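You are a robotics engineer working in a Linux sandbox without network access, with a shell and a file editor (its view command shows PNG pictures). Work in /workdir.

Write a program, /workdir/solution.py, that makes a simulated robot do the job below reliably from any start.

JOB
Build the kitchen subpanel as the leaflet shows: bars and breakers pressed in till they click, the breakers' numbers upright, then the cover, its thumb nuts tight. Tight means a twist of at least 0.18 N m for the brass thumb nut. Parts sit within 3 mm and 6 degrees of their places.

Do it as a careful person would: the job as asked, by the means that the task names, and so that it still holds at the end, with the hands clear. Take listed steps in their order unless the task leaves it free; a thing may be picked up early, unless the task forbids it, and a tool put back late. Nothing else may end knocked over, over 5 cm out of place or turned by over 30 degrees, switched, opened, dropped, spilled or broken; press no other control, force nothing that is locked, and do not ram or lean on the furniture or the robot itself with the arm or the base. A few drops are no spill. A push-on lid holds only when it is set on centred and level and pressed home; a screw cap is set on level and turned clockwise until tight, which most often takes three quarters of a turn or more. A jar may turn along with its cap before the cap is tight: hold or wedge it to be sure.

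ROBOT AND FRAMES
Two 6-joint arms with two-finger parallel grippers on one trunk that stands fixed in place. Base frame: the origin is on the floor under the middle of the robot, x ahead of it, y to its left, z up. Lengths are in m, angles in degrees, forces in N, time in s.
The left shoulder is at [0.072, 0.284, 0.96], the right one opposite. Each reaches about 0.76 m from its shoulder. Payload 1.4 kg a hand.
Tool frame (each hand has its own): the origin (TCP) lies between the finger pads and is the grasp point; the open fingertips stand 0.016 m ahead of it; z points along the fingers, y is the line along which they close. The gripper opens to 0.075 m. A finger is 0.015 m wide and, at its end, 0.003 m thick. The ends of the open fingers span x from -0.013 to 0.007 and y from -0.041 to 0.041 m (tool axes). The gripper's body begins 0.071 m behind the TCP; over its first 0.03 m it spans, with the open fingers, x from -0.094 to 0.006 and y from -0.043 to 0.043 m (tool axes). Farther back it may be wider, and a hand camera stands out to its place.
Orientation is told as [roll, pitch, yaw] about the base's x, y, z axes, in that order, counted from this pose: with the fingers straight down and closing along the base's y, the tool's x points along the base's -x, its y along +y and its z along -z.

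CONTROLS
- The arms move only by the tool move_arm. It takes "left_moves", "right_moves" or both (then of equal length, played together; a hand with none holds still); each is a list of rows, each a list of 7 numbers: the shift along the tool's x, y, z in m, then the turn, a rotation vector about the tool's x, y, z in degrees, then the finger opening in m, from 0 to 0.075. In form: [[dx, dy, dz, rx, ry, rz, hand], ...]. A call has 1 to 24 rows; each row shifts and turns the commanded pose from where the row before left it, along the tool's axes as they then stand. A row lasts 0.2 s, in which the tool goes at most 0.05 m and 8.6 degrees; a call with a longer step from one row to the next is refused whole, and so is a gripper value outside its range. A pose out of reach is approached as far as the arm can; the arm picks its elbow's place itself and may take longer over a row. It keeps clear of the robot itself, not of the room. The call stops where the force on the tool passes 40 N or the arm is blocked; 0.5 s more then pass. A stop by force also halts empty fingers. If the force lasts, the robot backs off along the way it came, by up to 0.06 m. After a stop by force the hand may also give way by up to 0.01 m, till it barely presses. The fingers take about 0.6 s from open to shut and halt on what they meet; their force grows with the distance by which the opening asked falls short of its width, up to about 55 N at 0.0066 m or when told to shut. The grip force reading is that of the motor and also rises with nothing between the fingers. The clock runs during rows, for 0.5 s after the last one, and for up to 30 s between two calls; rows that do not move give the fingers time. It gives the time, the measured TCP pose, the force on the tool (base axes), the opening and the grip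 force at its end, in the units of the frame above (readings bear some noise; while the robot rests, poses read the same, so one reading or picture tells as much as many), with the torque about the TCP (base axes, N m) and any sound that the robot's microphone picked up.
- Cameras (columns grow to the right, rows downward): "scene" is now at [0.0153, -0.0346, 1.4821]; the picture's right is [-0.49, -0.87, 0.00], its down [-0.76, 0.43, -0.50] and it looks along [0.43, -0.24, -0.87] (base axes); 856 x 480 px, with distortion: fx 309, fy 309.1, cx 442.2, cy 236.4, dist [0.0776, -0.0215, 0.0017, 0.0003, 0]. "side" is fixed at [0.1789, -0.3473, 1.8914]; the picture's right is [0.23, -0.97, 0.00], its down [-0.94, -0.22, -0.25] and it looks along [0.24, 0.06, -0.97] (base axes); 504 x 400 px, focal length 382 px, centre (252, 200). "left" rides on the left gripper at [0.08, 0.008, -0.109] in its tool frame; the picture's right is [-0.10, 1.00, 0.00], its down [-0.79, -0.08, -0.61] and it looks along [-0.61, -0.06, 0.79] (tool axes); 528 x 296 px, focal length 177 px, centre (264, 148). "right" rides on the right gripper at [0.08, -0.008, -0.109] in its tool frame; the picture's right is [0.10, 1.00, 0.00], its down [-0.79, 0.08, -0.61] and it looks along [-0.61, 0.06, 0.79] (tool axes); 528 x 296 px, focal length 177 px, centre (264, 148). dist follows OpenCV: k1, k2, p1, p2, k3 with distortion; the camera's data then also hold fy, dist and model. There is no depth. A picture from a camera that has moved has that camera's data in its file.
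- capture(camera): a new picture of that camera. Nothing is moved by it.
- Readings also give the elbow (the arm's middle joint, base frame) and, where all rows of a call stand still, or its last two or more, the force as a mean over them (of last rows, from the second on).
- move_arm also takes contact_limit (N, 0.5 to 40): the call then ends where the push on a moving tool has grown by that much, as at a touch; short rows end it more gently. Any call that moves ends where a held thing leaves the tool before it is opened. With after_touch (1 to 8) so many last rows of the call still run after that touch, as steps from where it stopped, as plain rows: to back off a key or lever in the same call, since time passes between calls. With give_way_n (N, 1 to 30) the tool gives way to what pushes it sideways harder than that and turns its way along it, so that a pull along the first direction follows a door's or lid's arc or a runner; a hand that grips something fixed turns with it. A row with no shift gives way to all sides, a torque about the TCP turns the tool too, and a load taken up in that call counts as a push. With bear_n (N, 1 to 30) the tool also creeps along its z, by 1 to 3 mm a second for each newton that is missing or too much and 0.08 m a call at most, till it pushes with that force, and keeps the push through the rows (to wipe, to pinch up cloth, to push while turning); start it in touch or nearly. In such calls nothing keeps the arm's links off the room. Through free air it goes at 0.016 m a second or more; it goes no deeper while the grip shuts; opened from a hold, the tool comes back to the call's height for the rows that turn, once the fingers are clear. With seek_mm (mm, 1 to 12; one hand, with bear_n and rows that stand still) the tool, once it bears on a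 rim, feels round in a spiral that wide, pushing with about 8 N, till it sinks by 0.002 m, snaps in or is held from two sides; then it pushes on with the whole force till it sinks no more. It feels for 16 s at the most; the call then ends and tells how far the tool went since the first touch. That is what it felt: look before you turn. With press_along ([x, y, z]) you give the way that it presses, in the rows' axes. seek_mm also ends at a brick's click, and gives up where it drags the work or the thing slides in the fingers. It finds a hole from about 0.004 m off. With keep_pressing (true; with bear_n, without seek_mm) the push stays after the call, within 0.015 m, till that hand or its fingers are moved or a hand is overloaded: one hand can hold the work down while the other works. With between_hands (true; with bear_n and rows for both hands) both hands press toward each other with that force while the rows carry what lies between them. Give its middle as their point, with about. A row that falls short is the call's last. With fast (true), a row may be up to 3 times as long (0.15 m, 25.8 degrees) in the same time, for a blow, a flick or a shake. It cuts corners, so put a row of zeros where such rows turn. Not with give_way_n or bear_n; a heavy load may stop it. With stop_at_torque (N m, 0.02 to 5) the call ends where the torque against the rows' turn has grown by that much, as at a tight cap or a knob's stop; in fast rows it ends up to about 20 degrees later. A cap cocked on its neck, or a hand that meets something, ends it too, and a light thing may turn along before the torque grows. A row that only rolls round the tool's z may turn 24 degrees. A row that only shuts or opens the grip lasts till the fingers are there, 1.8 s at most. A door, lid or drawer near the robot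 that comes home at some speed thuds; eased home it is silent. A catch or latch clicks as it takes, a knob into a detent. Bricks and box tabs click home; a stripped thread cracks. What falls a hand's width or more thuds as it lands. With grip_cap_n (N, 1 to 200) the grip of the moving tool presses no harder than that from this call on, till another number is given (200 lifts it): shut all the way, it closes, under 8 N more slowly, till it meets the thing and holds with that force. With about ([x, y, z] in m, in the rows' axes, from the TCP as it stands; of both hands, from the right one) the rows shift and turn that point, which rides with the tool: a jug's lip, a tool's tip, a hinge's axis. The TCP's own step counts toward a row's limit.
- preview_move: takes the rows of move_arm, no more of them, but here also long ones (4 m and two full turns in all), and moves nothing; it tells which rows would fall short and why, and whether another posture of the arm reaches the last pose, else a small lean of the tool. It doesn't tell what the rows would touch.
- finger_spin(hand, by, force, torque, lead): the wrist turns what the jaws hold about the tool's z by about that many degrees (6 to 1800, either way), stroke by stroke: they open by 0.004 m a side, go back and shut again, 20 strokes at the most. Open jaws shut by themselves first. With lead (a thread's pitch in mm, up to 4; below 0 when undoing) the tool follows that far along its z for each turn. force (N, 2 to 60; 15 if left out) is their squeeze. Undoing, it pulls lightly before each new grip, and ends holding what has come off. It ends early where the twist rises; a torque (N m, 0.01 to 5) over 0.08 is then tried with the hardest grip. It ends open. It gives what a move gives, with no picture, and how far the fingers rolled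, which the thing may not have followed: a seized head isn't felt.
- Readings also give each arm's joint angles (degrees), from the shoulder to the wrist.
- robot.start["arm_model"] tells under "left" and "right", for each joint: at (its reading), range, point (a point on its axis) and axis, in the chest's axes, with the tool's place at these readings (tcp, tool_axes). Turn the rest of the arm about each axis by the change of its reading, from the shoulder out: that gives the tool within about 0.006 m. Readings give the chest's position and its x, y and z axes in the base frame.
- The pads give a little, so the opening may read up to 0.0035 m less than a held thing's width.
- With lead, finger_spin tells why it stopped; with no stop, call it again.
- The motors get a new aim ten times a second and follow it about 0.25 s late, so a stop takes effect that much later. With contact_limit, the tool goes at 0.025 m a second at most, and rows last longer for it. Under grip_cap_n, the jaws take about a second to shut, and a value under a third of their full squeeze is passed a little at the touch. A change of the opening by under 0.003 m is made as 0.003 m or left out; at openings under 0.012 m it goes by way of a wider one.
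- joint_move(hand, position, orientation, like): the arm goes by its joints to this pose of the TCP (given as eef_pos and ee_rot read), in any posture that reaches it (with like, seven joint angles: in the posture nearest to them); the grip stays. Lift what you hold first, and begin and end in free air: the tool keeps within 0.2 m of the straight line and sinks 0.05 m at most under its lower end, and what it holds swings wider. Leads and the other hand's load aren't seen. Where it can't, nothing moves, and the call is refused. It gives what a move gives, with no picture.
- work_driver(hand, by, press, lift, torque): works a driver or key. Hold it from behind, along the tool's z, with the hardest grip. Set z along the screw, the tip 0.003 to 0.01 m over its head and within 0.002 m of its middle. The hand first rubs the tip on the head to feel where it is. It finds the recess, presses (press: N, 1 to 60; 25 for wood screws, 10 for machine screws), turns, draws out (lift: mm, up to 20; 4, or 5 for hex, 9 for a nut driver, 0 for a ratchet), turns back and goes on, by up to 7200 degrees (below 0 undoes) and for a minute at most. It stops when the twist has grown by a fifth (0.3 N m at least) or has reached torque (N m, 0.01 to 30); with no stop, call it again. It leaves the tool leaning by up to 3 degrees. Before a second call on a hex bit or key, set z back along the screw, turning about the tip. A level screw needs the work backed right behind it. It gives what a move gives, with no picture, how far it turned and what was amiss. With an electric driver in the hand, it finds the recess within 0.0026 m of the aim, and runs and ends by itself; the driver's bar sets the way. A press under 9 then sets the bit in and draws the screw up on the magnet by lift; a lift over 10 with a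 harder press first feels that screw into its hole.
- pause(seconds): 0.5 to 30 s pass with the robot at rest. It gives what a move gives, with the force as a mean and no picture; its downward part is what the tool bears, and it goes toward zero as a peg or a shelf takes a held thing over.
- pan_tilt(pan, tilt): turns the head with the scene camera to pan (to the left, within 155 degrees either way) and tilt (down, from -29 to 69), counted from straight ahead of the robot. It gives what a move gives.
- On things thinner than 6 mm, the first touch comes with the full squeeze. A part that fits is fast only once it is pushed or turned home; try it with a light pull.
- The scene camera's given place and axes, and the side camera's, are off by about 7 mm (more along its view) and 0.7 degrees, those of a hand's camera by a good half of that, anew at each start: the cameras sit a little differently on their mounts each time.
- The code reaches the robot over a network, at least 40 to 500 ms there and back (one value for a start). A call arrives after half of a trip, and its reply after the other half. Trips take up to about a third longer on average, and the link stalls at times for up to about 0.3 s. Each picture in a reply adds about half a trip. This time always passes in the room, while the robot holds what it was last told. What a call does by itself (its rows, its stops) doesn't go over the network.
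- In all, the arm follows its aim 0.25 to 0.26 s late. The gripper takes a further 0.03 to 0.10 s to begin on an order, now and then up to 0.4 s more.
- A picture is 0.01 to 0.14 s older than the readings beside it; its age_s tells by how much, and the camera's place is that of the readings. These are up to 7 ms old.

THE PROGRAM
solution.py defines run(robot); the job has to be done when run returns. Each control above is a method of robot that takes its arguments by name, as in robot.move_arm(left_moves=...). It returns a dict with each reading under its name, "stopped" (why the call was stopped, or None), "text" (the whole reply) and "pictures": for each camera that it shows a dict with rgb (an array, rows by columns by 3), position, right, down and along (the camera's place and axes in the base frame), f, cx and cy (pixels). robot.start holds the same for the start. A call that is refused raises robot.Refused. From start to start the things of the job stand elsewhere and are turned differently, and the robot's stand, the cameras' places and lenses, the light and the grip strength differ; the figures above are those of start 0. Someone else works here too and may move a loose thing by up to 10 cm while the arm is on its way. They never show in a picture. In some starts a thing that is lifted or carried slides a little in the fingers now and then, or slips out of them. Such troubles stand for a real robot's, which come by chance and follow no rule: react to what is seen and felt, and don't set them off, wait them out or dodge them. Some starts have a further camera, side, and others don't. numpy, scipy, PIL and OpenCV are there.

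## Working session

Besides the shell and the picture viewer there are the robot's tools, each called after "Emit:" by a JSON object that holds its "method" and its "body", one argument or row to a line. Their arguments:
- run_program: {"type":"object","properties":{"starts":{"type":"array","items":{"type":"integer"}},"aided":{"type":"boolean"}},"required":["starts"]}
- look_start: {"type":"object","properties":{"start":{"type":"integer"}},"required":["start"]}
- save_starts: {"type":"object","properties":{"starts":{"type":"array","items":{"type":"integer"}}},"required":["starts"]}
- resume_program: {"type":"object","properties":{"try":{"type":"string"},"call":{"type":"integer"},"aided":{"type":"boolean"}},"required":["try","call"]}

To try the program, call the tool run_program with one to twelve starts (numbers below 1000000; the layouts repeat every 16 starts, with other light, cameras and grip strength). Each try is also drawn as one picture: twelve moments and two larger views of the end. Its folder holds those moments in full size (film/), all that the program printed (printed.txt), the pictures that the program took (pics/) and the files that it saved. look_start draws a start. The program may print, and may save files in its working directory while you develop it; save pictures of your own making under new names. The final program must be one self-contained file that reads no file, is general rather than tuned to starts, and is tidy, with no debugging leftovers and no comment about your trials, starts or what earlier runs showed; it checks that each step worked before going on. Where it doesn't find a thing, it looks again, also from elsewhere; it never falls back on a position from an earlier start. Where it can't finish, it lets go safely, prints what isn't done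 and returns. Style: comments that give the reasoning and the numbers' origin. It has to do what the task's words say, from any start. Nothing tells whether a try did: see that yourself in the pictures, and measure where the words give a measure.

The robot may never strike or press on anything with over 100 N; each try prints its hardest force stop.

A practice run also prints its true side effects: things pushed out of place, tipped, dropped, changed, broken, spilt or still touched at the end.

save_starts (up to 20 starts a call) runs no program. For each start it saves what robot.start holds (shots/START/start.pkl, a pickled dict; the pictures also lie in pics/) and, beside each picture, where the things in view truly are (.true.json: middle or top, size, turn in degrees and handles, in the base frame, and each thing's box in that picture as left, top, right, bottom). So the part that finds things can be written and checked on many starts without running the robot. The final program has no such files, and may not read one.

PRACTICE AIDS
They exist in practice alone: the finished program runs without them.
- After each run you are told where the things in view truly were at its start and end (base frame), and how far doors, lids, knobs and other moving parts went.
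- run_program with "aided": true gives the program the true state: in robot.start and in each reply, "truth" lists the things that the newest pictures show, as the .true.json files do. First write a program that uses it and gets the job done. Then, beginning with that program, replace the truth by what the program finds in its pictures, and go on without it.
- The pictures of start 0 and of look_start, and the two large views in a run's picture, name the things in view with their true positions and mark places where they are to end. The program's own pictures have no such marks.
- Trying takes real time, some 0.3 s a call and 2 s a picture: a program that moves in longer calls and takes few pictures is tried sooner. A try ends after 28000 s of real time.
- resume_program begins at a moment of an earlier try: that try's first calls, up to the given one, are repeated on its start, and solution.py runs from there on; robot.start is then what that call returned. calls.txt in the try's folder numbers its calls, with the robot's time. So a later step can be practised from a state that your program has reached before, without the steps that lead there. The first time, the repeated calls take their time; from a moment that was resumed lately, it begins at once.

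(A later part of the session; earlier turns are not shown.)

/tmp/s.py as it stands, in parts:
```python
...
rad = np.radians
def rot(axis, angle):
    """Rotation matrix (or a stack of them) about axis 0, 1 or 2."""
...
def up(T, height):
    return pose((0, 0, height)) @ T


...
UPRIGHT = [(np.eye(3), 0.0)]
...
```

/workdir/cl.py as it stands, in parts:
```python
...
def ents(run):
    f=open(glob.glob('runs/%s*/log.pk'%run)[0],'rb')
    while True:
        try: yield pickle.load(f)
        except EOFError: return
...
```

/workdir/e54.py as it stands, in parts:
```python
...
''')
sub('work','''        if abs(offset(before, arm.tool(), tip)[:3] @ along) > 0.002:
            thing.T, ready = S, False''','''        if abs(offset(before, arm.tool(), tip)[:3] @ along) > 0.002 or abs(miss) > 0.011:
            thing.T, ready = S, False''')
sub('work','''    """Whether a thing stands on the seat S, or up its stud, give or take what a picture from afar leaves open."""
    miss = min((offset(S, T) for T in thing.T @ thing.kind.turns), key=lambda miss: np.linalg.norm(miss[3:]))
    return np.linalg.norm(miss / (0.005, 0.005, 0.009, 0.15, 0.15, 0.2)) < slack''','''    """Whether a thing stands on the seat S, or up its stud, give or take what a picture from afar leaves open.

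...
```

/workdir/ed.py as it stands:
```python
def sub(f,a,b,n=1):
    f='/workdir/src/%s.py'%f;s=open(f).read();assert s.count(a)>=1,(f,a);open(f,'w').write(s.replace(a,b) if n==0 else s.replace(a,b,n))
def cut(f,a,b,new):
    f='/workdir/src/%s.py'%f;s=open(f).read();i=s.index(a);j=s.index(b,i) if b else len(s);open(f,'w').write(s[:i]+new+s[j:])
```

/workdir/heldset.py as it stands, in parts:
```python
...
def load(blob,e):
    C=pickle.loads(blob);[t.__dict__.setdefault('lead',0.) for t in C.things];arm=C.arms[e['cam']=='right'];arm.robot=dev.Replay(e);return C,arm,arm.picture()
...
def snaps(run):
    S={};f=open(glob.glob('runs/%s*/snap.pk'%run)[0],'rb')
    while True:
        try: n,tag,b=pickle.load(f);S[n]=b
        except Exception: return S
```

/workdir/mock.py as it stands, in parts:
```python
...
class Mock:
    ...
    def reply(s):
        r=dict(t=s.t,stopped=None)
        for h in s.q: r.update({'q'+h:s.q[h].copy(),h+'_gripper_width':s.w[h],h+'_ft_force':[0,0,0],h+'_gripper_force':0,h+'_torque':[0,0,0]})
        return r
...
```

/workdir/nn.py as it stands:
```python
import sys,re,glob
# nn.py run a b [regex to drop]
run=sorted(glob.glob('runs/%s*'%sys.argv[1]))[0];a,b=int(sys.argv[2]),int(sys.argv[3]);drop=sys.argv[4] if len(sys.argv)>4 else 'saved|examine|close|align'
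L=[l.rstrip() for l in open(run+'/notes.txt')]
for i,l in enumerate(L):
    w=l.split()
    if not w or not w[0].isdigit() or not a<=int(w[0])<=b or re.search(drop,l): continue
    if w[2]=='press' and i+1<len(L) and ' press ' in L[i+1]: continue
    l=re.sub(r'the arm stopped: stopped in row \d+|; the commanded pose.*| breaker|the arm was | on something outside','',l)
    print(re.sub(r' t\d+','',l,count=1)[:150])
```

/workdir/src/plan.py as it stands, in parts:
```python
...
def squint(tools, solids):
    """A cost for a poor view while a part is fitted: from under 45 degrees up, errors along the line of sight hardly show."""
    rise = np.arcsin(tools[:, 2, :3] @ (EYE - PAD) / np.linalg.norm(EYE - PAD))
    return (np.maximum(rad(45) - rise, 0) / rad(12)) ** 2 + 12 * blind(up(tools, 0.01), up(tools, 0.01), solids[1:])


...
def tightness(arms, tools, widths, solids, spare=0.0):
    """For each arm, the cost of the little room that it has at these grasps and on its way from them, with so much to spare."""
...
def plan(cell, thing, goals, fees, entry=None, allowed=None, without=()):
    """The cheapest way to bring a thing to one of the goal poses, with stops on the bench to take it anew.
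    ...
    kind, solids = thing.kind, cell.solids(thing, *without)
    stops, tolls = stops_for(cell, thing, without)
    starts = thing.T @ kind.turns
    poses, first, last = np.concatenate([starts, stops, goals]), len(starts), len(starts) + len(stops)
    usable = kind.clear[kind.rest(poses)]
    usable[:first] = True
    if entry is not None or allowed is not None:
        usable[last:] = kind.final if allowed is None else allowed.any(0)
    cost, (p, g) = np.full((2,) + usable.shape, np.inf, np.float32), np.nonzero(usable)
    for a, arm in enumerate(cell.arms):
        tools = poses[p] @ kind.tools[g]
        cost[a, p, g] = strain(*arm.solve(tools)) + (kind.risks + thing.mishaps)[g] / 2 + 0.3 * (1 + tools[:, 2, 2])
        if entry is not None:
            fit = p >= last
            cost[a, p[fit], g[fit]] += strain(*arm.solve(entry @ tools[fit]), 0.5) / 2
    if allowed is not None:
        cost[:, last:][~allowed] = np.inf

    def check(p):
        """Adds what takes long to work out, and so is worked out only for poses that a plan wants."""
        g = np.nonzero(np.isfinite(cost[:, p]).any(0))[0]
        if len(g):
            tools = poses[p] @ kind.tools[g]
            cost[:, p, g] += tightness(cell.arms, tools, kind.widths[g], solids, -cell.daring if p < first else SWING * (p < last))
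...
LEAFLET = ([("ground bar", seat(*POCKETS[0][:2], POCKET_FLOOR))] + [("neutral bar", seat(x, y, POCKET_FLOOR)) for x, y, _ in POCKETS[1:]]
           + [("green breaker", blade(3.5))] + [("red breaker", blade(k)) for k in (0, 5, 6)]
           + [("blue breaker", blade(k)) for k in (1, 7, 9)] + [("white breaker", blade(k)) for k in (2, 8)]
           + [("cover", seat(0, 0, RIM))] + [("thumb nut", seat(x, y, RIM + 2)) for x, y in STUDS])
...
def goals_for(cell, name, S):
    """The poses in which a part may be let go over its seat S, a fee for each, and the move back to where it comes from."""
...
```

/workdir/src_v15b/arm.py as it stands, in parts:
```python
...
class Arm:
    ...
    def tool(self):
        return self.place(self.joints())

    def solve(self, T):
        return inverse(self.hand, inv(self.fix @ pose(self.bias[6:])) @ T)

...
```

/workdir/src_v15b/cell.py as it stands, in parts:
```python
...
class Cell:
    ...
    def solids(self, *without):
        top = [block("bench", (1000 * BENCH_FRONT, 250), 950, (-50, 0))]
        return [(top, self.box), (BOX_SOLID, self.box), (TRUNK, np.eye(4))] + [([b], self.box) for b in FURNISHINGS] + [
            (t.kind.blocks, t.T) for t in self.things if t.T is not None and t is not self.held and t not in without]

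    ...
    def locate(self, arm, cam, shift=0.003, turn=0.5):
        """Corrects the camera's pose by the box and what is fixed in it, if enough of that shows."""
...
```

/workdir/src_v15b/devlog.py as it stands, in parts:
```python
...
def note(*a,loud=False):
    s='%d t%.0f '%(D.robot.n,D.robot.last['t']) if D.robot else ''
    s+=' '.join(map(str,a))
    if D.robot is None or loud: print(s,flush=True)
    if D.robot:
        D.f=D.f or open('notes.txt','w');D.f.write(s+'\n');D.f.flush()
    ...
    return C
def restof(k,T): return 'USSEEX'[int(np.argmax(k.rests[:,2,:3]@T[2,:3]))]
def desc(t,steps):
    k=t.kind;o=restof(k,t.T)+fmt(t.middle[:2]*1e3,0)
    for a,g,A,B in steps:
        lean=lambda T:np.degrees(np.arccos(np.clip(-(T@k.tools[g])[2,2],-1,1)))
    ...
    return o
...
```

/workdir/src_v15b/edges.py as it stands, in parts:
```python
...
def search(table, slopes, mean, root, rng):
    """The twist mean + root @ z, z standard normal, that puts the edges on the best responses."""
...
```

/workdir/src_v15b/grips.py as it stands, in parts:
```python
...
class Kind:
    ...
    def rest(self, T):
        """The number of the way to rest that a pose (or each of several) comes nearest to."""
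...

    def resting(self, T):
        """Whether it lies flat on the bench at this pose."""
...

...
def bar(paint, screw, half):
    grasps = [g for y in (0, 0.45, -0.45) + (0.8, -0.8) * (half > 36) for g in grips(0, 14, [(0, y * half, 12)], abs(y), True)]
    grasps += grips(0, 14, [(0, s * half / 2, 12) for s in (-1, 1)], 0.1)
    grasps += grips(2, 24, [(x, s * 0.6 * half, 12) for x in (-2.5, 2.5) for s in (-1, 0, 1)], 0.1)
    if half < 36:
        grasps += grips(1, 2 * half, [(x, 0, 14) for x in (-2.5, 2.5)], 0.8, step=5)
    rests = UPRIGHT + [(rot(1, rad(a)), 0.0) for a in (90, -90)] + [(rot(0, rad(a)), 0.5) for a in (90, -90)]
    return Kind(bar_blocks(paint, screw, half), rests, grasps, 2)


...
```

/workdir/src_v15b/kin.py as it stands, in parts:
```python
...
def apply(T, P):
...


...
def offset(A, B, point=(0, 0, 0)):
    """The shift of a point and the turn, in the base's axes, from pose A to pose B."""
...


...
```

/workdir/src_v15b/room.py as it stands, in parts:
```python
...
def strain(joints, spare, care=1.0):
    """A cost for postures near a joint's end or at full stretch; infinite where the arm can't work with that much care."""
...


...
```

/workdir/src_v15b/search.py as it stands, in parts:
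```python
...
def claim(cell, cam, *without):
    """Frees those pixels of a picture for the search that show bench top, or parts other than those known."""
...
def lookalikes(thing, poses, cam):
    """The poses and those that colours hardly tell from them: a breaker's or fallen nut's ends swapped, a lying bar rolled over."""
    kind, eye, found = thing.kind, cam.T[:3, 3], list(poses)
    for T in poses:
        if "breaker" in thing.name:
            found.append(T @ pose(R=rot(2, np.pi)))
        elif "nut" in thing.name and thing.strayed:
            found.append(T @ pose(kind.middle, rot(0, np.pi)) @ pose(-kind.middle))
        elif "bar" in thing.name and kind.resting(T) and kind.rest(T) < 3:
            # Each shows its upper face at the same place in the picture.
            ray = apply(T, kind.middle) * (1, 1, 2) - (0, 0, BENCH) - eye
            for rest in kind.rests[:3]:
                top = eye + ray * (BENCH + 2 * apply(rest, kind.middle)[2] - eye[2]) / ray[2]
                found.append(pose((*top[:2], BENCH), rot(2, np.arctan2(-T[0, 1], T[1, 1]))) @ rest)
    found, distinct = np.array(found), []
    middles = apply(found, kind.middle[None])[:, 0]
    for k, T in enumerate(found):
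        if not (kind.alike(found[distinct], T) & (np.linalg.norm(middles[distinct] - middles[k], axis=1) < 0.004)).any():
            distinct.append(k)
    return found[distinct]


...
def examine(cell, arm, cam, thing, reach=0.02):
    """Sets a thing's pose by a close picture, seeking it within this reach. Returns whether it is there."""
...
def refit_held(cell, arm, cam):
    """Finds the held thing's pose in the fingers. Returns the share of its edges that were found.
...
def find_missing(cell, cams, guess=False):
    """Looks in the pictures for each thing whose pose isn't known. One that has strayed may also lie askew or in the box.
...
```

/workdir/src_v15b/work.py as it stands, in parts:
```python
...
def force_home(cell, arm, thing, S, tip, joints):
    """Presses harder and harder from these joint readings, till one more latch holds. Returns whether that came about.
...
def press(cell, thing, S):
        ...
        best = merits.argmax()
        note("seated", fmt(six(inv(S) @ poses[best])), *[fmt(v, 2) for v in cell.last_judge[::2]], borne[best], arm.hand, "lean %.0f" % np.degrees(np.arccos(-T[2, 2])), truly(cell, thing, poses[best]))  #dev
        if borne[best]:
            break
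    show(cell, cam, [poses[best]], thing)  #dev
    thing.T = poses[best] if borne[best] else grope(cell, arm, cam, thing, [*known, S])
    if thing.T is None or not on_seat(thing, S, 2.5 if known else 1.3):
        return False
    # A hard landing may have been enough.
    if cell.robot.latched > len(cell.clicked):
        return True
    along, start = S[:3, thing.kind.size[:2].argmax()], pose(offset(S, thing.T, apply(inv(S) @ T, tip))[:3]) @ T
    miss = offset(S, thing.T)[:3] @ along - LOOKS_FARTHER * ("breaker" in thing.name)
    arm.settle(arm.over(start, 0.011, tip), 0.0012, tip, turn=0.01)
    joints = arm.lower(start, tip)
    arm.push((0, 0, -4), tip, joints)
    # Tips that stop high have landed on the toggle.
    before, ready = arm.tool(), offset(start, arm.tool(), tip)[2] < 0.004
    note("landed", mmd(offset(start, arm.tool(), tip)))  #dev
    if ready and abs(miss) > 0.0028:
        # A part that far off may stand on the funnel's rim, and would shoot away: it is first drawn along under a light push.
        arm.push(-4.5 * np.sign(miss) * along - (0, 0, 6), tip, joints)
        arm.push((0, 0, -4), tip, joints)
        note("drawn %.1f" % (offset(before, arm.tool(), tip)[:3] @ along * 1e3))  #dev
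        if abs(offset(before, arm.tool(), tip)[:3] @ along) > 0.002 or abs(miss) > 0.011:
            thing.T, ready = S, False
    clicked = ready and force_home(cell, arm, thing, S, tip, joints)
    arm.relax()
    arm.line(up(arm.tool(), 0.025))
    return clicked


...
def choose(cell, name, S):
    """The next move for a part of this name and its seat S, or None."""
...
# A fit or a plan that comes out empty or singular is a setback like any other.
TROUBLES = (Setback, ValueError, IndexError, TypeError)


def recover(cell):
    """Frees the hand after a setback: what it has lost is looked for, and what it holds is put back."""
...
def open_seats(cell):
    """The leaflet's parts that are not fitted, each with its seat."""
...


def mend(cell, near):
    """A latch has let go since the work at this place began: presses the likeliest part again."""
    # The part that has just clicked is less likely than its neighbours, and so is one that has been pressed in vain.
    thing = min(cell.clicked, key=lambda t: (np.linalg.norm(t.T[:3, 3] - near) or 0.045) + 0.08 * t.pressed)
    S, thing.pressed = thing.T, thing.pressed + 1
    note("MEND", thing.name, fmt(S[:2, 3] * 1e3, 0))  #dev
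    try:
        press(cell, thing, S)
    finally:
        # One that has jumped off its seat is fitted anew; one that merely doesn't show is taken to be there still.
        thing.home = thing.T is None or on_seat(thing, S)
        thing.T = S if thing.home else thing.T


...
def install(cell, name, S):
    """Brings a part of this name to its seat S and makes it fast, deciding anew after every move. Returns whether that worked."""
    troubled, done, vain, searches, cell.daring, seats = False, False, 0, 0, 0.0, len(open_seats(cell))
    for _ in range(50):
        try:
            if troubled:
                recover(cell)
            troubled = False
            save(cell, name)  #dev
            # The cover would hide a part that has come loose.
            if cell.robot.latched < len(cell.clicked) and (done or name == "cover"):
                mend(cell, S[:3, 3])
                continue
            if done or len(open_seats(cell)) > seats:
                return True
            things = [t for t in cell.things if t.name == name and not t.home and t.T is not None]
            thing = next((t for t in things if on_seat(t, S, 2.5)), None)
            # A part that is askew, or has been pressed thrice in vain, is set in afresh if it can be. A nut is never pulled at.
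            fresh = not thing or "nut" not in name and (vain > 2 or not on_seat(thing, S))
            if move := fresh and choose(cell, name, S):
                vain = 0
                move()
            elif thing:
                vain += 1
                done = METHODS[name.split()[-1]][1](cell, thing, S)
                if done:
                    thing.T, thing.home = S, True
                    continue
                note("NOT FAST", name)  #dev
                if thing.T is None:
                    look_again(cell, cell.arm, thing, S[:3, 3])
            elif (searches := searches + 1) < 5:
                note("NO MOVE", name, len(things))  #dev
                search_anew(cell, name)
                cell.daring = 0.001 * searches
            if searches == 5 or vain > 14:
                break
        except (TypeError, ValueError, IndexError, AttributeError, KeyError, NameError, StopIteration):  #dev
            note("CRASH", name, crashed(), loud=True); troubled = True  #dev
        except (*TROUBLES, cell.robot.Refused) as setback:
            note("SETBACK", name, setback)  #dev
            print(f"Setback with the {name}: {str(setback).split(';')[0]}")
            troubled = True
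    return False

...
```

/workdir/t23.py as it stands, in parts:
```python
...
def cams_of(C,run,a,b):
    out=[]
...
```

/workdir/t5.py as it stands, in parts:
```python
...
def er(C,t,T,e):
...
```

```bash
cd /workdir && cat > e64.py <<'E'
from ed import *
sub('grips','''    rests = UPRIGHT + [(rot(1, rad(a)), 0.0) for a in (90, -90)] + [(rot(0, rad(a)), 0.5) for a in (90, -90)]''',
'''    rests = UPRIGHT + [(rot(1, rad(a)), fee) for a, fee in ((90, 0.0), (-90, 0.0), (180, np.inf))] + [(rot(0, rad(a)), 0.5) for a in (90, -90)]''')
sub('search','''kind.resting(T) and kind.rest(T) < 3:''','''kind.resting(T) and kind.rest(T) < 4:''')
sub('search','''            for rest in kind.rests[:3]:''','''            for rest in kind.rests[:3 + thing.strayed]:''')
sub('devlog',"""def restof(k,T): return 'USSEEX'[""","""def restof(k,T): return ('USSXEE' if len(k.rests)==6 else 'USSEEX')[""")
E
python e64.py; cat > t32.py <<'E'
from t23 import *
import work,search
search.note=lambda *a,**k:print('   ',*a)
for run,cn,a,b,ex in (('049_start147',228,280,302,307),('049_start147',389,392,400,394)):
    C=pickle.load(open('runs/%s/c/%d.cell'%(run,cn),'rb'));
    cams,e=cams_of(C,run,a,b);old=[t.T for t in C.things]
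    t=min([t for t in C.things if t.name=='neutral bar' and not t.home],key=lambda t:t.middle[1]);t.T=None;t.strayed=True;t.mishaps=0.;t.lead=0
    t0=time.time();print(len(cams),find_missing(C,cams[:3]),'%.0f s'%(time.time()-t0))
    print(t.T is not None and (restof(t.kind,t.T),er(C,t,t.T,e)))
    if t.T is not None:
        cam=cams_of(C,run,ex,ex)[0][0];arm=C.arms[1];claim(C,cam,t);print(examine(C,arm,cam,t),restof(t.kind,t.T),er(C,t,t.T,e))
        c,steps=plan(C,t,*goals_for(C,t.name,C.box@LEAFLET[1][1]));print(c,steps and desc(t,steps))
E
python t32.py 2>&1 | cut -c1-260
```

```text
    review 3 0.78 []
    find neutral bar True 4 [-116 -195 24 -170 58 0]
8 True 4 s
('X', 'err [-0 1 0] tilt 180/180 at [434 -294 742]')
    examine neutral bar [0.73 0.62 -0.32 0.49 -0.17 -0.18 -0.13 0.14 -0.04 0.80 -0.50 -0.69 -0.42 -0.16 -0.31 -0.32] [0.46 0.33 0.05 0.41 0.07 0.23 0.31 0.17 0.25 0.39 0.05 0.03 0.05 0.07 0.06 0.09] [774] 0 True [-1 -0 0 -0 0 -0] lead 0.25
True X err [0 1 0] tilt 180/180 at [434 -294 742]
6.3961086 X[428 -299]-rx50/40-E-rx40/50-U-rx10/11-U
    review 3 0.67 []
    find neutral bar True 4 [-156 -139 24 49 173 -0]
4 True 5 s
('X', 'err [0 -0 0] tilt 180/180 at [394 -239 742]')
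    examine neutral bar [0.93 0.64 -0.04 -0.12 0.15 -0.31 -0.37 0.16] [0.55 0.23 0.25 0.09 0.21 0.08 0.07 0.34] [980] 0 True [0 0 0 0 0 0] lead 0.25
True X err [0 -0 0] tilt 180/180 at [394 -239 742]
6.761968 X[388 -244]-rx40/50-E-rx50/40-U-rx10/11-U
```

```bash
cd /workdir && python nn.py 049_start158 420 600 'saved|align|landed|fingertip|close|review|examine|down|next' | cut -c1-170 | head -50; for r in 154 146; do grep -B7 "suit" runs/049_start$r/notes.txt | grep -v "examine\|close\|review\|saved\|next" | cut -c1-160; done
```

```text
431 gripped [-1.1 0.1 1.2 0.3 -0.1 -0.0] w 49.6 of 50.0, open 70 [0 0 16]
432 carry to 0 3.5
435 watch [13.1 -6.7 25.6 -2.1 -10.7 0.6] held 0.63 [-2.3 -0.1 -2.1 -0.1 9.1 0.2]  1327 0.68 T[-0.7 0.1 -0.5]
435 SETBACK green the grasp doesn't suit the place
437 carry to 0 0.0
439 watch [8.2 -2.5 29.7 -1.5 -1.5 -0.2] held 0.63 [-3.7 0.0 -6.3 -0.4 10.9 0.1] slid 644 0.73 T[0.3 0.9 0.8]
448 plan green U[436 -64]-ly30/30-U
457 gripped [1.2 -0.7 0.4 -0.2 0.5 0.0] w 49.6 of 50.0, open 70 [0 0 16]
458 carry to 0 3.3
461 watch [11.0 -12.9 27.5 -2.9 -7.1 -0.1] held 0.59 [-3.3 -0.2 -1.8 -0.2 5.4 0.3]  1307 0.66 T[-0.7 -0.2 -0.7]
461 SETBACK green the grasp doesn't suit the place
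463 carry to 0 0.0
465 watch [7.9 5.4 26.6 1.5 -1.5 0.7] held 0.61 [-2.8 0.1 -4.3 -0.3 4.6 0.2] slid 696 0.69 T[0.9 1.2 0.9]
474 plan green U[439 -65]-ly30/30-U
489 gripped [1.2 -0.3 3.1 -0.2 -0.1 0.3] w 49.6 of 50.0, open 70 [0 0 16]
490 carry to 0 3.3
493 watch [9.8 -14.2 22.7 -2.4 -9.7 -0.5] held 0.61 [-3.5 -0.2 -2.3 -0.2 8.2 0.2]  1296 0.68 T[-1.0 -0.7 -0.7]
493 SETBACK green the grasp doesn't suit the place
495 carry to 0 0.0
498 watch [4.5 1.9 21.4 -0.0 -0.6 0.3] held 0.58 [-5.3 0.0 -6.5 -0.4 8.7 0.2] slid 687 0.70 T[0.6 1.2 0.1]
510 plan green U[439 -65]-ly30/30-U
517 gripped [0.1 0.5 -0.7 -0.2 -0.2 0.4] w 49.2 of 50.0, open 70 [0 0 16]
518 carry to 0 3.3
521 watch [7.5 -13.3 26.5 -2.9 -5.7 -0.1] held 0.57 [-2.3 -0.2 -1.0 -0.3 4.4 0.3]  1267 0.70 T[-1.1 0.2 0.2]
521 SETBACK green the grasp doesn't suit the place
523 carry to 0 0.0
526 watch [5.0 0.5 29.0 0.2 -1.2 -0.4] held 0.58 [-2.1 0.1 -1.7 -0.2 4.5 0.3]  585 0.71 T[0.1 0.8 0.5]
535 plan green U[440 -65]-ly30/30-U
546 gripped [2.0 -2.2 1.7 0.8 0.5 0.2] w 49.6 of 50.0, open 70 [0 0 16]
547 carry to 0 3.3
550 watch [12.0 -11.9 23.4 -2.4 -8.3 0.4] held 0.58 [-4.7 -0.1 -4.9 0.0 6.5 0.2] slid 1292 0.68 T[-1.0 0.2 0.5]
550 SETBACK green the grasp doesn't suit the place
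552 carry to 0 0.0
555 watch [3.7 -2.2 21.8 -1.8 -0.3 -0.4] held 0.59 [-6.3 0.1 -7.2 -0.3 9.1 0.1] slid 639 0.74 T[1.1 0.7 0.7]
566 plan green U[441 -65]-ly30/30-U
573 gripped [-0.7 1.1 -0.1 -0.2 -0.0 0.0] w 49.2 of 50.0, open 70 [0 0 16]
574 carry to 0 3.4
577 watch [14.0 -13.9 33.9 -2.9 -4.5 0.4] held 0.52 [-0.2 -0.2 -0.4 -0.2 2.0 0.4]  1146 0.70 T[-3.3 -0.2 -1.2]
583 watch [-5.5 4.9 -12.4 0.9 -1.0 1.6] held 0.62 [-3.1 -0.1 -3.3 -0.1 4.1 0.1] slid 1615 0.69 T[-1.3 0.0 0.6]
588 watch [0.6 0.1 2.7 0.4 -2.8 -0.6] held 0.57 [-3.3 -0.1 -2.3 -0.0 5.1 0.1]  1363 0.67 T[-1.4 -0.6 -0.2]
593 watch [-0.8 -0.6 1.8 0.1 -2.6 -0.6] held 0.58 [-3.3 -0.1 -2.3 -0.0 5.1 0.1]  1390 0.66 T[-1.2 -0.0 -0.3]
599 watch [0.7 -0.0 2.0 -0.1 -2.8 -0.5] held 0.63 [-3.4 -0.1 -1.8 -0.2 5.1 0.4]  1721 0.68 T[-0.2 -0.5 -0.5]
411 t781 watch [-8.8 -5.9 19.4 -0.2 0.8 -0.4] held 0.71 [0.2 -0.0 -0.4 0.1 1.5 -0.3]  452 0.57 T[0.1 -1.2 -0.9]
417 t788 down [3.9 1.4 1.2 0.4 -0.5 0.2] [3.5 1.4 0.8 0.3 -0.4 0.3] [3.9 1.8 1.3 0.4 -0.5 0.3]
428 t810 gripped [-0.3 -0.1 1.5 0.1 -0.3 -0.1] w 23.8 of 24.6, open 45 [0 0 16]
429 t812 carry to 0 5.2
431 t817 watch [7.7 -6.1 34.8 -2.8 -3.6 -0.5] held 0.61 [1.0 -0.3 -0.3 -0.5 1.7 0.0]  1694 0.66 T[-1.5 0.1 0.8]
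431 t817 SETBACK red breaker the grasp doesn't suit the place
--
794 t1410 watch [-12.6 7.0 25.5 2.3 1.4 -0.0] held 0.81 [1.5 -0.1 0.1 0.2 1.7 -0.4]  429 0.50 T[-2.4 1.5 3.0]
799 t1417 down [3.1 -1.9 -0.1 -0.5 -0.4 0.2] [1.4 -0.5 -3.1 -0.1 0.1 0.2] [2.1 -0.8 -2.7 -0.2 -0.0 0.3]
808 t1432 gripped [0.5 -1.5 1.2 0.3 0.1 -0.2] w 24.1 of 24.6, open 45 [0 0 16]
809 t1432 carry to 0 5.4
811 t1437 watch [12.9 9.0 53.6 3.4 -6.2 0.1] held 0.53 [0.1 0.1 0.1 0.7 1.7 -1.0]  1507 0.75 T[-2.2 0.2 1.2]
811 t1437 SETBACK blue breaker the grasp doesn't suit the place
--
825 t1455 plan blue breaker U[430 -526]-ry30/30-U
834 t1468 gripped [-1.1 2.2 -0.3 -0.2 0.4 -0.3] w 24.1 of 24.6, open 45 [0 0 16]
835 t1469 carry to 0 6.4
837 t1474 watch [10.6 8.5 57.0 1.7 -6.1 1.0] held 0.51 [-0.2 -0.2 0.2 -0.5 1.7 0.7]  1550 0.75 T[-2.0 -0.3 1.7]
837 t1474 SETBACK blue breaker the grasp doesn't suit the place
--
859 t1513 watch [-3.3 -1.7 24.2 -0.4 0.8 0.0] held 0.86 [0.1 0.1 -0.5 -0.3 -0.1 -0.2]  519 0.70 T[-1.3 -0.8 1.3]
863 t1518 down [-0.6 0.1 -1.0 -0.3 0.0 -0.1] [-0.6 0.1 -1.1 -0.3 -0.0 -0.0] [-0.0 -0.1 -0.9 -0.3 -0.2 -0.0]
872 t1532 gripped [1.8 -1.1 1.0 -0.0 0.1 -0.0] w 24.1 of 24.6, open 45 [0 0 16]
873 t1533 carry to 0 4.9
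875 t1537 watch [11.6 7.6 50.3 3.3 -5.1 0.0] held 0.54 [-0.3 0.1 -0.4 0.6 1.4 -1.0]  1565 0.75 T[-1.5 -0.5 0.4]
875 t1537 SETBACK blue breaker the grasp doesn't suit the place
834 t1386 gripped [0.4 1.1 0.1 -0.1 0.2 -0.1] w 39.4 of 40.0, open 60 [-17 6 15]
835 t1386 carry to 0 0.0
838 t1396 watch [6.5 -0.6 27.4 -0.1 -0.5 -0.6] held 0.73 [0.5 -0.1 0.4 -0.1 -0.4 0.1]  2334 0.78 T[0.0 0.3 1.1]
842 t1402 down [2.0 -0.3 -0.2 0.1 -0.1 0.4] [1.5 -1.3 -1.4 -0.3 0.1 0.7] [1.6 -0.9 -0.6 -0.3 0.0 0.7]
854 t1426 gripped [-1.3 -0.6 0.6 -0.1 -0.2 0.0] w 23.9 of 24.6, open 45 [0 0 16]
855 t1427 SETBACK white breaker the grasp doesn't suit the place
```

```bash
cd /workdir && cat t5.py | head -30; sed -n 41,65p src/devlog.py; grep -n "def strain" -A12 src/*.py; grep -n "def solve" -A14 src/arm.py
```

```text
from task import *
import search
def cs(run,a,b):
    S=snaps(run);tags={}
    f=open(glob.glob('runs/%s*/snap.pk'%run)[0],'rb')
    while True:
        try: n,tag,_=pickle.load(f);tags[n]=tag
        except EOFError: break
    for e in ents(run):
        if e['n']>b: break
        if e['n']>=a and e['n'] in S and e['call']=='capture' and tags[e['n']]!='watch': yield e['n'],tags[e['n']],S[e['n']],e
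def er(C,t,T,e):
    bx=TRUEBOX(C)@inv(C.box);m=apply(bx@T,t.kind.middle);x=min([x for x in e['truth'] if t.name.split()[0] in x['name']],key=lambda x:np.linalg.norm(np.array(x['centre'])-m))
    return 'err %s tilt %.0f/%d at %s'%(fmt((np.array(x['centre'])-m)*1e3,0),np.degrees(np.arccos(T[2,2])),x['tilt'],fmt(np.array(x['centre'])*1e3,0))
if __name__=='__main__':
  for n,tag,blob,e in cs('045_start124',1457,1460):
    C,arm,cam=load(blob,e);t=C.things[tag[1]];C.locate(arm,cam);t.strayed=True
    print(n,examine(C,arm,cam,t),er(C,t,t.T,e))
  search.note=lambda *a,**k:print(a[2],end=' ')
  for n,tag,blob,e in cs('045_start114',875,1035):
    C,arm,cam=load(blob,e);t=C.things[tag[1]];C.locate(arm,cam);t0=time.time();print(n,tag[0],'elev %.0f'%np.degrees(np.arcsin((cam.T[2,3]-t.middle[2])/np.linalg.norm(cam.T[:3,3]-t.middle))),end=' ')
    claim(C,cam,t);T=grope(C,arm,cam,t,[t.T]);print(T is not None and er(C,t,T,e),'%.0fs'%(time.time()-t0))
    C.robot=None
    for a in C.arms: a.robot=None
    with open('snap.pk','ab') as f: pickle.dump((D.robot.n,tag,pickle.dumps(C)),f)
    C.robot=r
    for a in C.arms: a.robot=r
def restore(robot,run,n):
    import pickle
    C=pickle.load(open('/workdir/runs/%s/c/%d.cell'%(run,n),'rb'));robot.n=n;C.robot=robot=Listener(robot);robot.latched=C.__dict__.get('ledger',len(C.clicked))
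    for t in C.things: t.__dict__.setdefault('pressed',0);t.__dict__.setdefault('turned',0)
    for a in C.arms: a.robot=robot;a.wound=np.zeros(6)
    for t in C.things: t.__dict__.setdefault('lead',0.);t.__dict__.setdefault('pulled',0);t.__dict__.setdefault('strayed',False);C.daring=0.
    C.__dict__.setdefault('arm',C.arms[0]);C.__dict__.setdefault('origin',None);C.__dict__.setdefault('slid',False)
    return C
def restof(k,T): return ('USSXEE' if len(k.rests)==6 else 'USSEEX')[int(np.argmax(k.rests[:,2,:3]@T[2,:3]))]
def desc(t,steps):
    k=t.kind;o=restof(k,t.T)+fmt(t.middle[:2]*1e3,0)
    for a,g,A,B in steps:
        lean=lambda T:np.degrees(np.arccos(np.clip(-(T@k.tools[g])[2,2],-1,1)))
        o+='-%s%s%.0f/%.0f-%s'%(a.hand[0],'xyz'[np.abs(k.tools[g][:3,1]).argmax()],lean(A),lean(B),restof(k,B))
    return o
def crashed():
    import traceback,sys
    e=sys.exc_info();D.crashes=getattr(D,'crashes',0)+1
    if D.crashes>3: raise TimeoutError
    return repr(e[1])[:100]+' '+' '.join('%s:%d'%(f.name,f.lineno) for f in traceback.extract_tb(e[2])[1:])
src/room.py:92:def strain(joints, spare, care=1.0):
src/room.py-93-    """A cost for postures near a joint's end or at full stretch; infinite where the arm can't work with that much care."""
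src/room.py-94-    margin = np.minimum(joints - LOW, HIGH - joints).min(-1)
src/room.py-95-    cost = np.maximum(1 - margin / rad(15), 0) ** 2 + 2 * np.maximum(1 - spare / 0.045, 0) ** 2 + 8 * np.maximum(1 - spare / 0.016, 0) ** 2
src/room.py-96-    return np.where((margin > care * rad(4)) & (spare > care * 0.005) & (np.abs(joints[..., 0]) < rad(80)), cost, np.inf)
src/room.py-97-
src/room.py-98-
src/room.py-99-def route(arm, start, goal, solids, balls):
src/room.py-100-    """Joint waypoints from the start to the goal that keep the balls (tool frame) and the links clear, or None."""
src/room.py-101-    def survey_way(way):
src/room.py-102-        """Along joint angles: the gaps, and how far the balls have gone."""
src/room.py-103-        P = apply(arm.place(way), balls[:, :3])
src/room.py-104-        gap = np.minimum(clearance(P, balls[:, 3], solids), clearance(link_balls(arm, way), np.full(5, 0.04), solids))
68:    def solve(self, T):
69-        return inverse(self.hand, inv(self.fix @ pose(self.bias[6:])) @ T)
70-
71-    def picture(self):
72-        cam = Camera(self.robot, self.hand)
73-        cam.T = self.tool() @ self.mount
74-        hide_gripper(cam, self.mount, self.width)
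75-        return cam
76-
77-    def learn(self, eye, spread):
78-        """Kalman update of the bias from a camera pose that a picture of the box gave."""
79-        def expected(bias):
80-            return pose(bias[6:]) @ forward(self.hand, self.read - self.play + bias[:6]) @ self.mount
81-
82-        def gap(A, B):
```

```bash
cd /workdir && grep -n "def load" -A10 task.py; grep -n "def snaps" -A8 task.py; cat > t33.py <<'E'
from t5 import *
import work
from work import *
def at(run,n):
    S=snaps(run)
    for e in ents(run):
        if e['n']==n: return load(S[n],e)
if __name__=='__main__':
 for run,n,seat in (('049_start154',431,4),('049_start154',811,9),('049_start154',837,9),('049_start154',875,9),('049_start158',435,3),('049_start158',461,3),('049_start158',521,3)):
    C,arm,cam=at(run,n);g0=C.grasp;refit_held(C,arm,cam);C.locate(arm,cam)
    name,S=LEAFLET[seat];S=C.box@S;goals,fees,entry=goals_for(C,name,S);solids=C.solids()
    for nm,G in (('was',g0),('now',C.grasp)):
        tools=up(goals,.003)@G;j,sp=arm.solve(tools);j2,sp2=arm.solve(entry@tools)
        print(run[-3:],n,nm,fmt(apply(inv(C.box),S[:3,3])[:2]*1e3,0),'spare %.1f %.1f'%(sp[0]*1e3,sp2[0]*1e3),'margin %.0f %.0f'%tuple(np.degrees(np.minimum(x-LOW,HIGH-x).min()) for x in (j,j2)),'tight',tightness([arm],tools,np.full(1,arm.width),solids,0)[0],'lean %.0f'%np.degrees(np.arccos(-tools[0,2,2])),'squint',squint(tools,solids).round(1))
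E
python t33.py
```

```text
154 431 was [-0 114] spare 15.6 7.6 margin 40 31 tight [0.1729] lean 30 squint [2.6]
154 431 now [-0 114] spare 8.9 0.8 margin 33 18 tight [0.6784] lean 29 squint [2.1]
154 811 was [-0 -114] spare 94.1 84.4 margin 64 57 tight [0.] lean 30 squint [2.5]
154 811 now [-0 -114] spare 86.5 76.8 margin 61 54 tight [0.] lean 28 squint [2.1]
154 837 was [-0 -114] spare 91.8 82.0 margin 63 56 tight [0.] lean 30 squint [2.4]
154 837 now [-0 -114] spare 85.1 75.3 margin 60 53 tight [0.] lean 28 squint [2.]
154 875 was [-0 -114] spare 95.6 86.1 margin 65 58 tight [0.] lean 30 squint [2.5]
154 875 now [-0 -114] spare 88.9 79.3 margin 62 55 tight [0.] lean 29 squint [2.1]
158 435 was [0 25] spare 24.1 16.1 margin 47 39 tight [0.0796] lean 30 squint [2.5]
158 435 now [0 25] spare -13.3 -21.6 margin 12 12 tight [inf] lean 21 squint [0.7]
158 461 was [0 25] spare 24.1 16.0 margin 46 39 tight [0.0828] lean 29 squint [2.4]
158 461 now [0 25] spare 0.1 -8.3 margin 14 12 tight [inf] lean 24 squint [1.2]
158 521 was [0 25] spare 27.4 19.1 margin 48 40 tight [0.058] lean 30 squint [2.6]
158 521 now [0 25] spare 7.6 -0.8 margin 31 12 tight [0.9572] lean 26 squint [1.5]
```

```bash
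cd /workdir && cat > e65.py <<'E'
from ed import *
sub('plan','''            cost[a, p[fit], g[fit]] += strain(*arm.solve(entry @ tools[fit]), 0.5) / 2
''','''            joints, spare = arm.solve(entry @ tools[fit])
            cost[a, p[fit], g[fit]] += strain(joints, spare, 0.5) / 2 + 6 * (spare < sag)
''')
sub('plan','''    cost, (p, g) = np.full((2,) + usable.shape''','''    # A breaker turns in the fingers under its weight, by 2 degrees and the wide one by 6, and each degree takes 4 mm of reach.
    sag = 0.026 if thing.name == "green breaker" else 0.009 * ("breaker" in thing.name)
    cost, (p, g) = np.full((2,) + usable.shape''')
# press
sub('work','''    # A hard landing may have been enough.
    if cell.robot.latched > len(cell.clicked):
        return True
''','')
sub('work','''        if abs(offset(before, arm.tool(), tip)[:3] @ along) > 0.002 or abs(miss) > 0.011:
            thing.T, ready = S, False
    clicked = ready and force_home(cell, arm, thing, S, tip, joints)
''','''        if abs(offset(before, arm.tool(), tip)[:3] @ along) > 0.002:
            thing.T, ready = S, False
        ready = ready and abs(miss) < 0.011
    # It may also have clicked as it landed.
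    clicked = ready and (force_home(cell, arm, thing, S, tip, joints) or cell.robot.latched > len(cell.clicked))
''')
cut('work','''    # The part that has just clicked is less likely''','''    note("MEND"''','''    # The part that has just clicked is less likely than its neighbours, and so is one that has been pressed in vain.
    doubts = np.array([(np.linalg.norm(t.T[:3, 3] - near) or 0.045) + 0.08 * t.pressed for t in cell.clicked])
    if doubts.min() > 0.125:
        # All parts round there have borne the full push again: the latch has closed by itself, unheard.
        cell.robot.latched = len(cell.clicked)
        note("WRITTEN OFF")  #dev
        return
    thing = cell.clicked[doubts.argmin()]
    S, thing.pressed = thing.T, thing.pressed + 1
''')
sub('work','''    troubled, done, vain, searches, cell.daring, seats = False, False, 0, 0, 0.0, len(open_seats(cell))
''','''    troubled, done, vain, searches, seats = False, False, 0, 0, len(open_seats(cell))
    for thing in cell.things:
        thing.pressed = 0
''')
sub('work','''            if move := fresh and choose(cell, name, S):''','''            cell.daring = 0.001 * min(max(searches, vain - 3), 4)
            if move := fresh and choose(cell, name, S):''')
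sub('work','''                cell.daring = 0.001 * searches
''','')
sub('work','''                    thing.T, thing.home = S, True
''','''                    thing.T, thing.home = S, True
                    cell.robot.latched = min(cell.robot.latched, len(cell.clicked))
''')
E
python e65.py; for r in 146 148 151 152 153 154 155 157; do python ev.py 049_start$r | sed -E 's/[0-9]+:(GR|NE|RE|BL|WH|TH|CO)[A-Z][^ ]*/\1/g; s/ d(x[0-9]+)?//g' | cut -c1-1300; done; nproc; head -5 runs/049_start144/calls.txt | cut -c1-200; cat build.py; cat sol_main.py
```

```text
049_start146 GR P7* NE P24* NE P24* GR P14* RE P14* RE 348:replan BL WH 378:rake[113-194][-106-55] RE P28* 492:drag RE P22* BL P15* BL P29* BL P15* WH 823:replan WH 855:!graspoesn't suit place WH P23* WH 915:replan WH P23* CO 1022:coverx2 TH 1164:turned2180 True TH 1304:turned2200 True TH 1466:turned2170 True TH 1585:turned2190 True 1590:end 

049_start148 GR 45:replan GR P14* NE P14* NE P24* 264:drag GR GR P28* RE P22* RE P22* RE P23* BL P14* BL 764:NOTFASTx2 P30* 792:drag BL P15* WH P14* WH P24* CO 1087:coverx2 TH 1275:turned2175 True TH 1414:turned2205 True TH 1563:turned2190 True TH 1676:turned2195 True 1681:end 

049_start151 43:drag GR GR 91:replan GR 102:rake[148-178][-184-102] GR 141:rake[139-188][-174-45] GR P15* NE P15* NE 330:!fingers missed NE P22* GR P14* RE P23* RE P22* 607:drag RE 623:replan RE P14* BL P23* BL P22* BL P22* WH P23* 1042:drag WH P21* CO 1179:coverx2 TH 1328:turned2185 True TH 1542:turned2185 True TH 1659:turned2170 True TH 1764:turned2195 True 1769:end 

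049_start152 GR 76:rake[157-63][-33-84] 107:drag GR GR 151:rake[154-125][-28-147] s 153:!graspoesn't suit strok GR 176:rake[154-125][-28-147] GR P16* NE 281:!fingers missed NE P22* BL NE P15* GR P24* RE P21* 700:dragx4 RE P21* 855:drag BL 889:!stopped in row 4 (right hand): t RE P21* BL P21* BL P22* BL P22* WH P19 1359:NOTFAST P18 1374:NOTFASTx4 1419:!stopped in row 7 (left hand): th WH WH 1448:NOMOVE WH 1473:replan WH P23* 1552:MEND P19* 1564:MEND P24* 1582:MEND P23 1600:MEND P21* WH 1640:replan WH P28* CO 1769:coverx2 TH 2033:turned2200 True TH 2235:turned2195 True TH 2362:turned2205 True TH 

049_start153 57:dragx3 GR 135:rake[132-49][-19-209] GR P14* NE 228:replan NE NE 244:replan NE 308:!baroesn't find its pocket NE P15* 370:NOMOVE NE 400:NOMOVE NE NE GR BL 543:rake[112-122][-39-237] NE 579:hidden P24* GR P24* RE P15* RE P24* RE P24* BL P24* BL P15* BL P15* WH P15* 1307:MEND P24* WH P15* CO 1417:!stopped in row 11 (left hand): t CO 1472:coverx2 TH 1606:turned2175 True TH 1732:turned2195 True TH 1888:turned2195 True TH 2000:turned2195 True 2004:end 

049_start154 42:drag GR GR 104:rake[165-116][-94-154] GR P17* NE P24* NE P24* GR P22* RE 431:!graspoesn't suit place RE P13* 488:dragx2 RE 579:NOTFAST 581:NOMOVE P15* BL 635:dragx4 RE P14* BL 811:!graspoesn't suit place BL 837:!graspoesn't suit place BL 875:!graspoesn't suit place BL 922:NOTFASTx3 BL 971:!fingers missed P13* BL P23* BL P15* WH P22* WH P24* CO 1401:coverx2 TH 1733:turned2200 True TH 1928:turned2215 True TH 2038:turned2180 True TH 2156:turned2175 True 2161:end 

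049_start155 WH 84:rake[170-130][-45-111] GR BL 173:rake[114-193][-120-3] GR P14* NE P15* NE s 427:replan NE 432:replan NE P15* GR P22* RE P23* RE P21* 742:dragx2 RE P22* BL P15* BL P14* BL P15* WH P14* WH P14* CO 1284:coverx2 TH 1433:turned2210 True TH 1595:turned2180 True TH 1748:turned2185 True TH 1896:turned2200 True 1901:end 

049_start157 RE 65:drag GR 107:rake[139-177][-155-92] GR P11* NE P15* NE P24* GR P23* RE P24* RE P23* RE P23* BL P15* BL P29* BL P22* WH P30 1075:NOTFAST P29 1093:NOTFASTx2 WH P15* 1178:dragx3 WH P22* CO 1344:coverx2 TH 1500:turned2160 True TH 1776:turned2185 True TH 1893:turned2180 True TH 2016:turned2190 True 2021:end 

2
1 6.8 s move_arm
2 9.4 s move_arm
3 11.0 s pan_tilt
4 11.3 s capture
5 19.0 s move_arm
"""Builds the single-file solution from src/."""
import re,sys
ORDER='kin cam shapes edges hand parts arm room grips colours cell search plan work'.split()
out=[open('src/head.txt').read().rstrip()]
for m in ORDER:
    L=[l for l in open(f'src/{m}.py').read().split('\n') if not l.endswith('#dev') and not re.match(r'from (%s) import \*'%'|'.join(ORDER),l)]
    out.append('\n'.join(L).strip('\n'))
s=out[0]+'\n'+'\n\n\n'.join(out[1:])+'\n'
open(sys.argv[1] if len(sys.argv)>1 else 'solution.py','w').write(s);compile(s,'s','exec');print(len(s.split('\n')),'lines')
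import sys,os,pickle,traceback
os.environ['OPENBLAS_NUM_THREADS']='1'
sys.path[:0]=['/workdir/src','/workdir']
from work import *
from tap import Tap
import json
def run(robot):
    cv2.setNumThreads(1)
    cfg=json.load(open('/workdir/cfg.json'))
    D.robot=robot=Tap(robot);robot.limit=cfg.get('minutes',999)*60
    try:
        if robot.start['t']>0: C=restore(robot,*cfg['resume'])
        else:
            C=Cell(robot);begin(C)
            note('missing',[t.name for t in C.things if t.T is None])
        bad=0;todo=list(next((v for x,y,v in cfg.get('special',[]) if np.hypot(C.box[0,3]-x,C.box[1,3]-y)<.022),cfg['seats']))
        for _ in range(24):
            left=[k for k in todo if any(np.allclose(S,C.box@LEAFLET[k][1]) for _,S in open_seats(C))]
            if not left or left[0]==12 and bad: break
            k=left[0];name,S=LEAFLET[k]
            if not install(C,name,C.box@S):
                note(k,name,'FAILED',loud=True);bad+=1;todo.remove(k)
                if C.held: stand_down(C)
                if bad>=cfg.get('stop',1) or k==12: break
        stand_down(C);note('end',bad,'latched',C.robot.latched,loud=True)
    except TimeoutError: note('TIME',loud=True)
    except Exception: note(traceback.format_exc()[-600:],loud=True)
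    save(C,'end')
```

```bash
cd /workdir && grep -h CRASH runs/04[789]*/notes.txt | cut -c1-200; cat src/head.txt; cat > e66.py <<'E'
from ed import *
sub('devlog',"""    e=sys.exc_info();D.crashes=getattr(D,'crashes',0)+1
    if D.crashes>3: raise TimeoutError
""","""    e=sys.exc_info()
""")
sub('work','''            if searches == 5 or vain > 14:
''','''            if searches == 5 or vain > 14 or cell.arm.reply["t"] > PATIENCE:
''')
sub('work','''TROUBLES = (Setback, ValueError, IndexError, TypeError)
''','''TROUBLES = (Setback, ValueError, IndexError, TypeError)
# The job takes about an hour; after this many seconds it is given up.
PATIENCE = 10000
''')
E
python e66.py; cat mock.py | head -70
```

```text
"""Builds the kitchen subpanel as the leaflet shows.

The arms are soft and read some millimetres off, so nothing is done by their readings alone. Block models of the box and
the parts are found in the pictures by their colours and fitted to their edges. The box anchors the map of the bench and
corrects the hand cameras' poses, and through them the arms'.

For each of the leaflet's seats in turn, a planner chooses arm and grasp. Where no grasp suits both the bench and the
seat, the part is set down and taken anew; where it is out of reach, it is dragged or raked nearer. After every move the
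next one is decided afresh from the map, which also deals with parts that slip or that someone moves.

Each step is checked: bars and breakers by their look and their click, the cover by its look, the nuts by their twist.

The sections, in order: kinematics, cameras, shapes, edge fits, the gripper's look, the parts' models, moving an arm,
keeping clear, grasps, colours, the map, searching, planning, and the steps of the job.
"""
"""Kinematic mock: exercises the motion code (no contact, no vision)."""
from tplan import *
import traceback,types
M={k:sys.modules[k] for k in ('arm','cell','search','plan','work','devlog')}
def patch(name,f):
    for m in M.values():
        if hasattr(m,name): setattr(m,name,f)
class Mock:
    class Refused(Exception): pass
    def __init__(s,C):
        s.C=C;s.q={a.hand:a.read.copy() for a in C.arms};s.cmd={h:q.copy() for h,q in s.q.items()};s.w={h:.075 for h in s.q};s.t=0;s.n=0;s.start=s.reply();s.heard=None
    def reply(s):
        r=dict(t=s.t,stopped=None)
        for h in s.q: r.update({'q'+h:s.q[h].copy(),h+'_gripper_width':s.w[h],h+'_ft_force':[0,0,0],h+'_gripper_force':0,h+'_torque':[0,0,0]})
        return r
    def move_arm(s,left_moves=None,right_moves=None,**o):
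        h='left' if left_moves else 'right';rows=left_moves or right_moves;s.n+=1;assert 1<=len(rows)<=24
        T=forward(h,s.cmd[h]);stop=None
        for r in rows:
            assert np.linalg.norm(r[:3])<=.05 and np.linalg.norm(r[3:6])<=8.6 and 0<=r[6]<=.075,r
            T=T@pose(r[:3],expm(rad(np.array(r[3:6]))));s.cmd[h]=inverse(h,T)[0];b=friction(s.q[h]);s.q[h]=np.clip(s.q[h],s.cmd[h]-b,s.cmd[h]+b);s.t+=.2
        w=rows[-1][6]
        if w==0 and s.w[h]>0.03*0 and s.want: w=s.want-.001
        s.w[h]=w;s.t+=.7
        if o.get('stop_at_torque') and np.random.rand()<.2: stop='torque'
        return dict(s.reply(),stopped=stop,heard=s.__dict__.pop('heard',None))
V=os.environ.get('V')
def note_(*a,**k):
    if a[0] in('SETBACK','CRASH','NO MOVE','rake','drag','MEND') or V: print('  ',R.n,*a,flush=True)
patch('note',note_);patch('reading',lambda r,h:r['q'+h])
for n in('snap','save','show'): patch(n,lambda *a,**k:None)
patch('truly',lambda *a:'')
patch('look_closely',lambda *a:True);patch('examine',lambda *a:True);patch('refit_held',lambda *a:1.);patch('claim',lambda *a:None)
patch('judge',lambda cell,arm,cam,t,poses,*a:(np.array(poses),-np.arange(len(poses)),np.ones(len(poses),bool)))
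Arm.picture=lambda s:types.SimpleNamespace(T=s.tool()@s.mount);Cell.locate=lambda *a:None
patch('hand_view',lambda *a:[]);patch('glance',lambda *a:None);patch('survey',lambda *a:None);patch('nut_height',lambda *a:0.)
def again(cell,arm,t,c):
    T=t.T if t.T is not None else t.lastT;t.T=T
    if not t.resting: t.T=pose((*T[:2,3],BENCH))@t.kind.rests[t.kind.rest(T)]
patch('look_again',again)
Thing.__setattr__=lambda s,k,v:(s.__dict__.__setitem__(k,v),k=='T' and v is not None and s.__dict__.__setitem__('lastT',v))[0]
def wrap(name,pre):
    f=getattr(work,name)
    def g(*a,**k): pre(*a,**k);return f(*a,**k)
    patch(name,g)
wrap('take',lambda c,a,t,g:setattr(R,'want',t.kind.widths[g]));wrap('drag',lambda *a:setattr(R,'want',0));wrap('stroke',lambda *a:setattr(R,'want',.025));wrap('force_home',lambda *a:setattr(R,'heard','snap'))
def lenient(f):
    def g(cell,arm,thing,S):
        try: f(cell,arm,thing,S)
        except Setback as e:
            if "doesn't find" not in str(e) and 'between' not in str(e): raise
            let_go(cell,arm,S)
    return g
for k,(f,g) in list(METHODS.items()): METHODS[k]=lenient(f),(lambda *a:True) if k=='cover' else g
_route=M['cell'].route
def route_(arm,start,goal,solids,balls):
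    r=_route(arm,start,goal,solids,balls)
    if r is None:
        rb=arm.robot;arm.robot=None;pickle.dump((arm,start,goal,solids,balls),open('/tmp/route_%d.pk'%R.n,'wb'));arm.robot=rb
    else:
        marks=[start]+list(r);way=np.concatenate([np.linspace(p,q,int(np.abs(q-p).max()/.02)+2) for p,q in zip(marks,marks[1:])]);P=apply(arm.place(way),balls[:,:3]);gap=clearance(P,balls[:,3],solids)
        gone=np.r_[0,np.cumsum(np.linalg.norm(np.diff(P,axis=0),axis=2).max(1))];want=np.minimum(np.minimum(gap[0]+.2*gone,gap[-1]+.2*(gone[-1]-gone)),.025);k=(want-gap).argmax()
        if want[k]-gap[k]>.011: print('   TIGHT',R.n,arm.hand,C.held and C.held.name,'gap %.0f want %.0f at %.0f of %.0f'%(gap[k]*1e3,want[k]*1e3,gone[k]*1e3,gone[-1]*1e3),flush=True)
    return r
patch('route',route_)
lo,hi=map(int,sys.argv[1].split(':'))
for s in sys.argv[2:]:
    C=load(s);R=Mock(C);R.want=0;C.robot=Listener(R);C.last_locate=(0,0,0,0,0);C.last_judge=(0,0,0);t0=time.time();C.slid=False;C.daring=0.
    for t in C.things: t.pressed=t.turned=0
    for a in C.arms: a.robot=C.robot;a.wound=np.zeros(6);a.aim=a.read.copy();a.take(R.start);a.load=0
```

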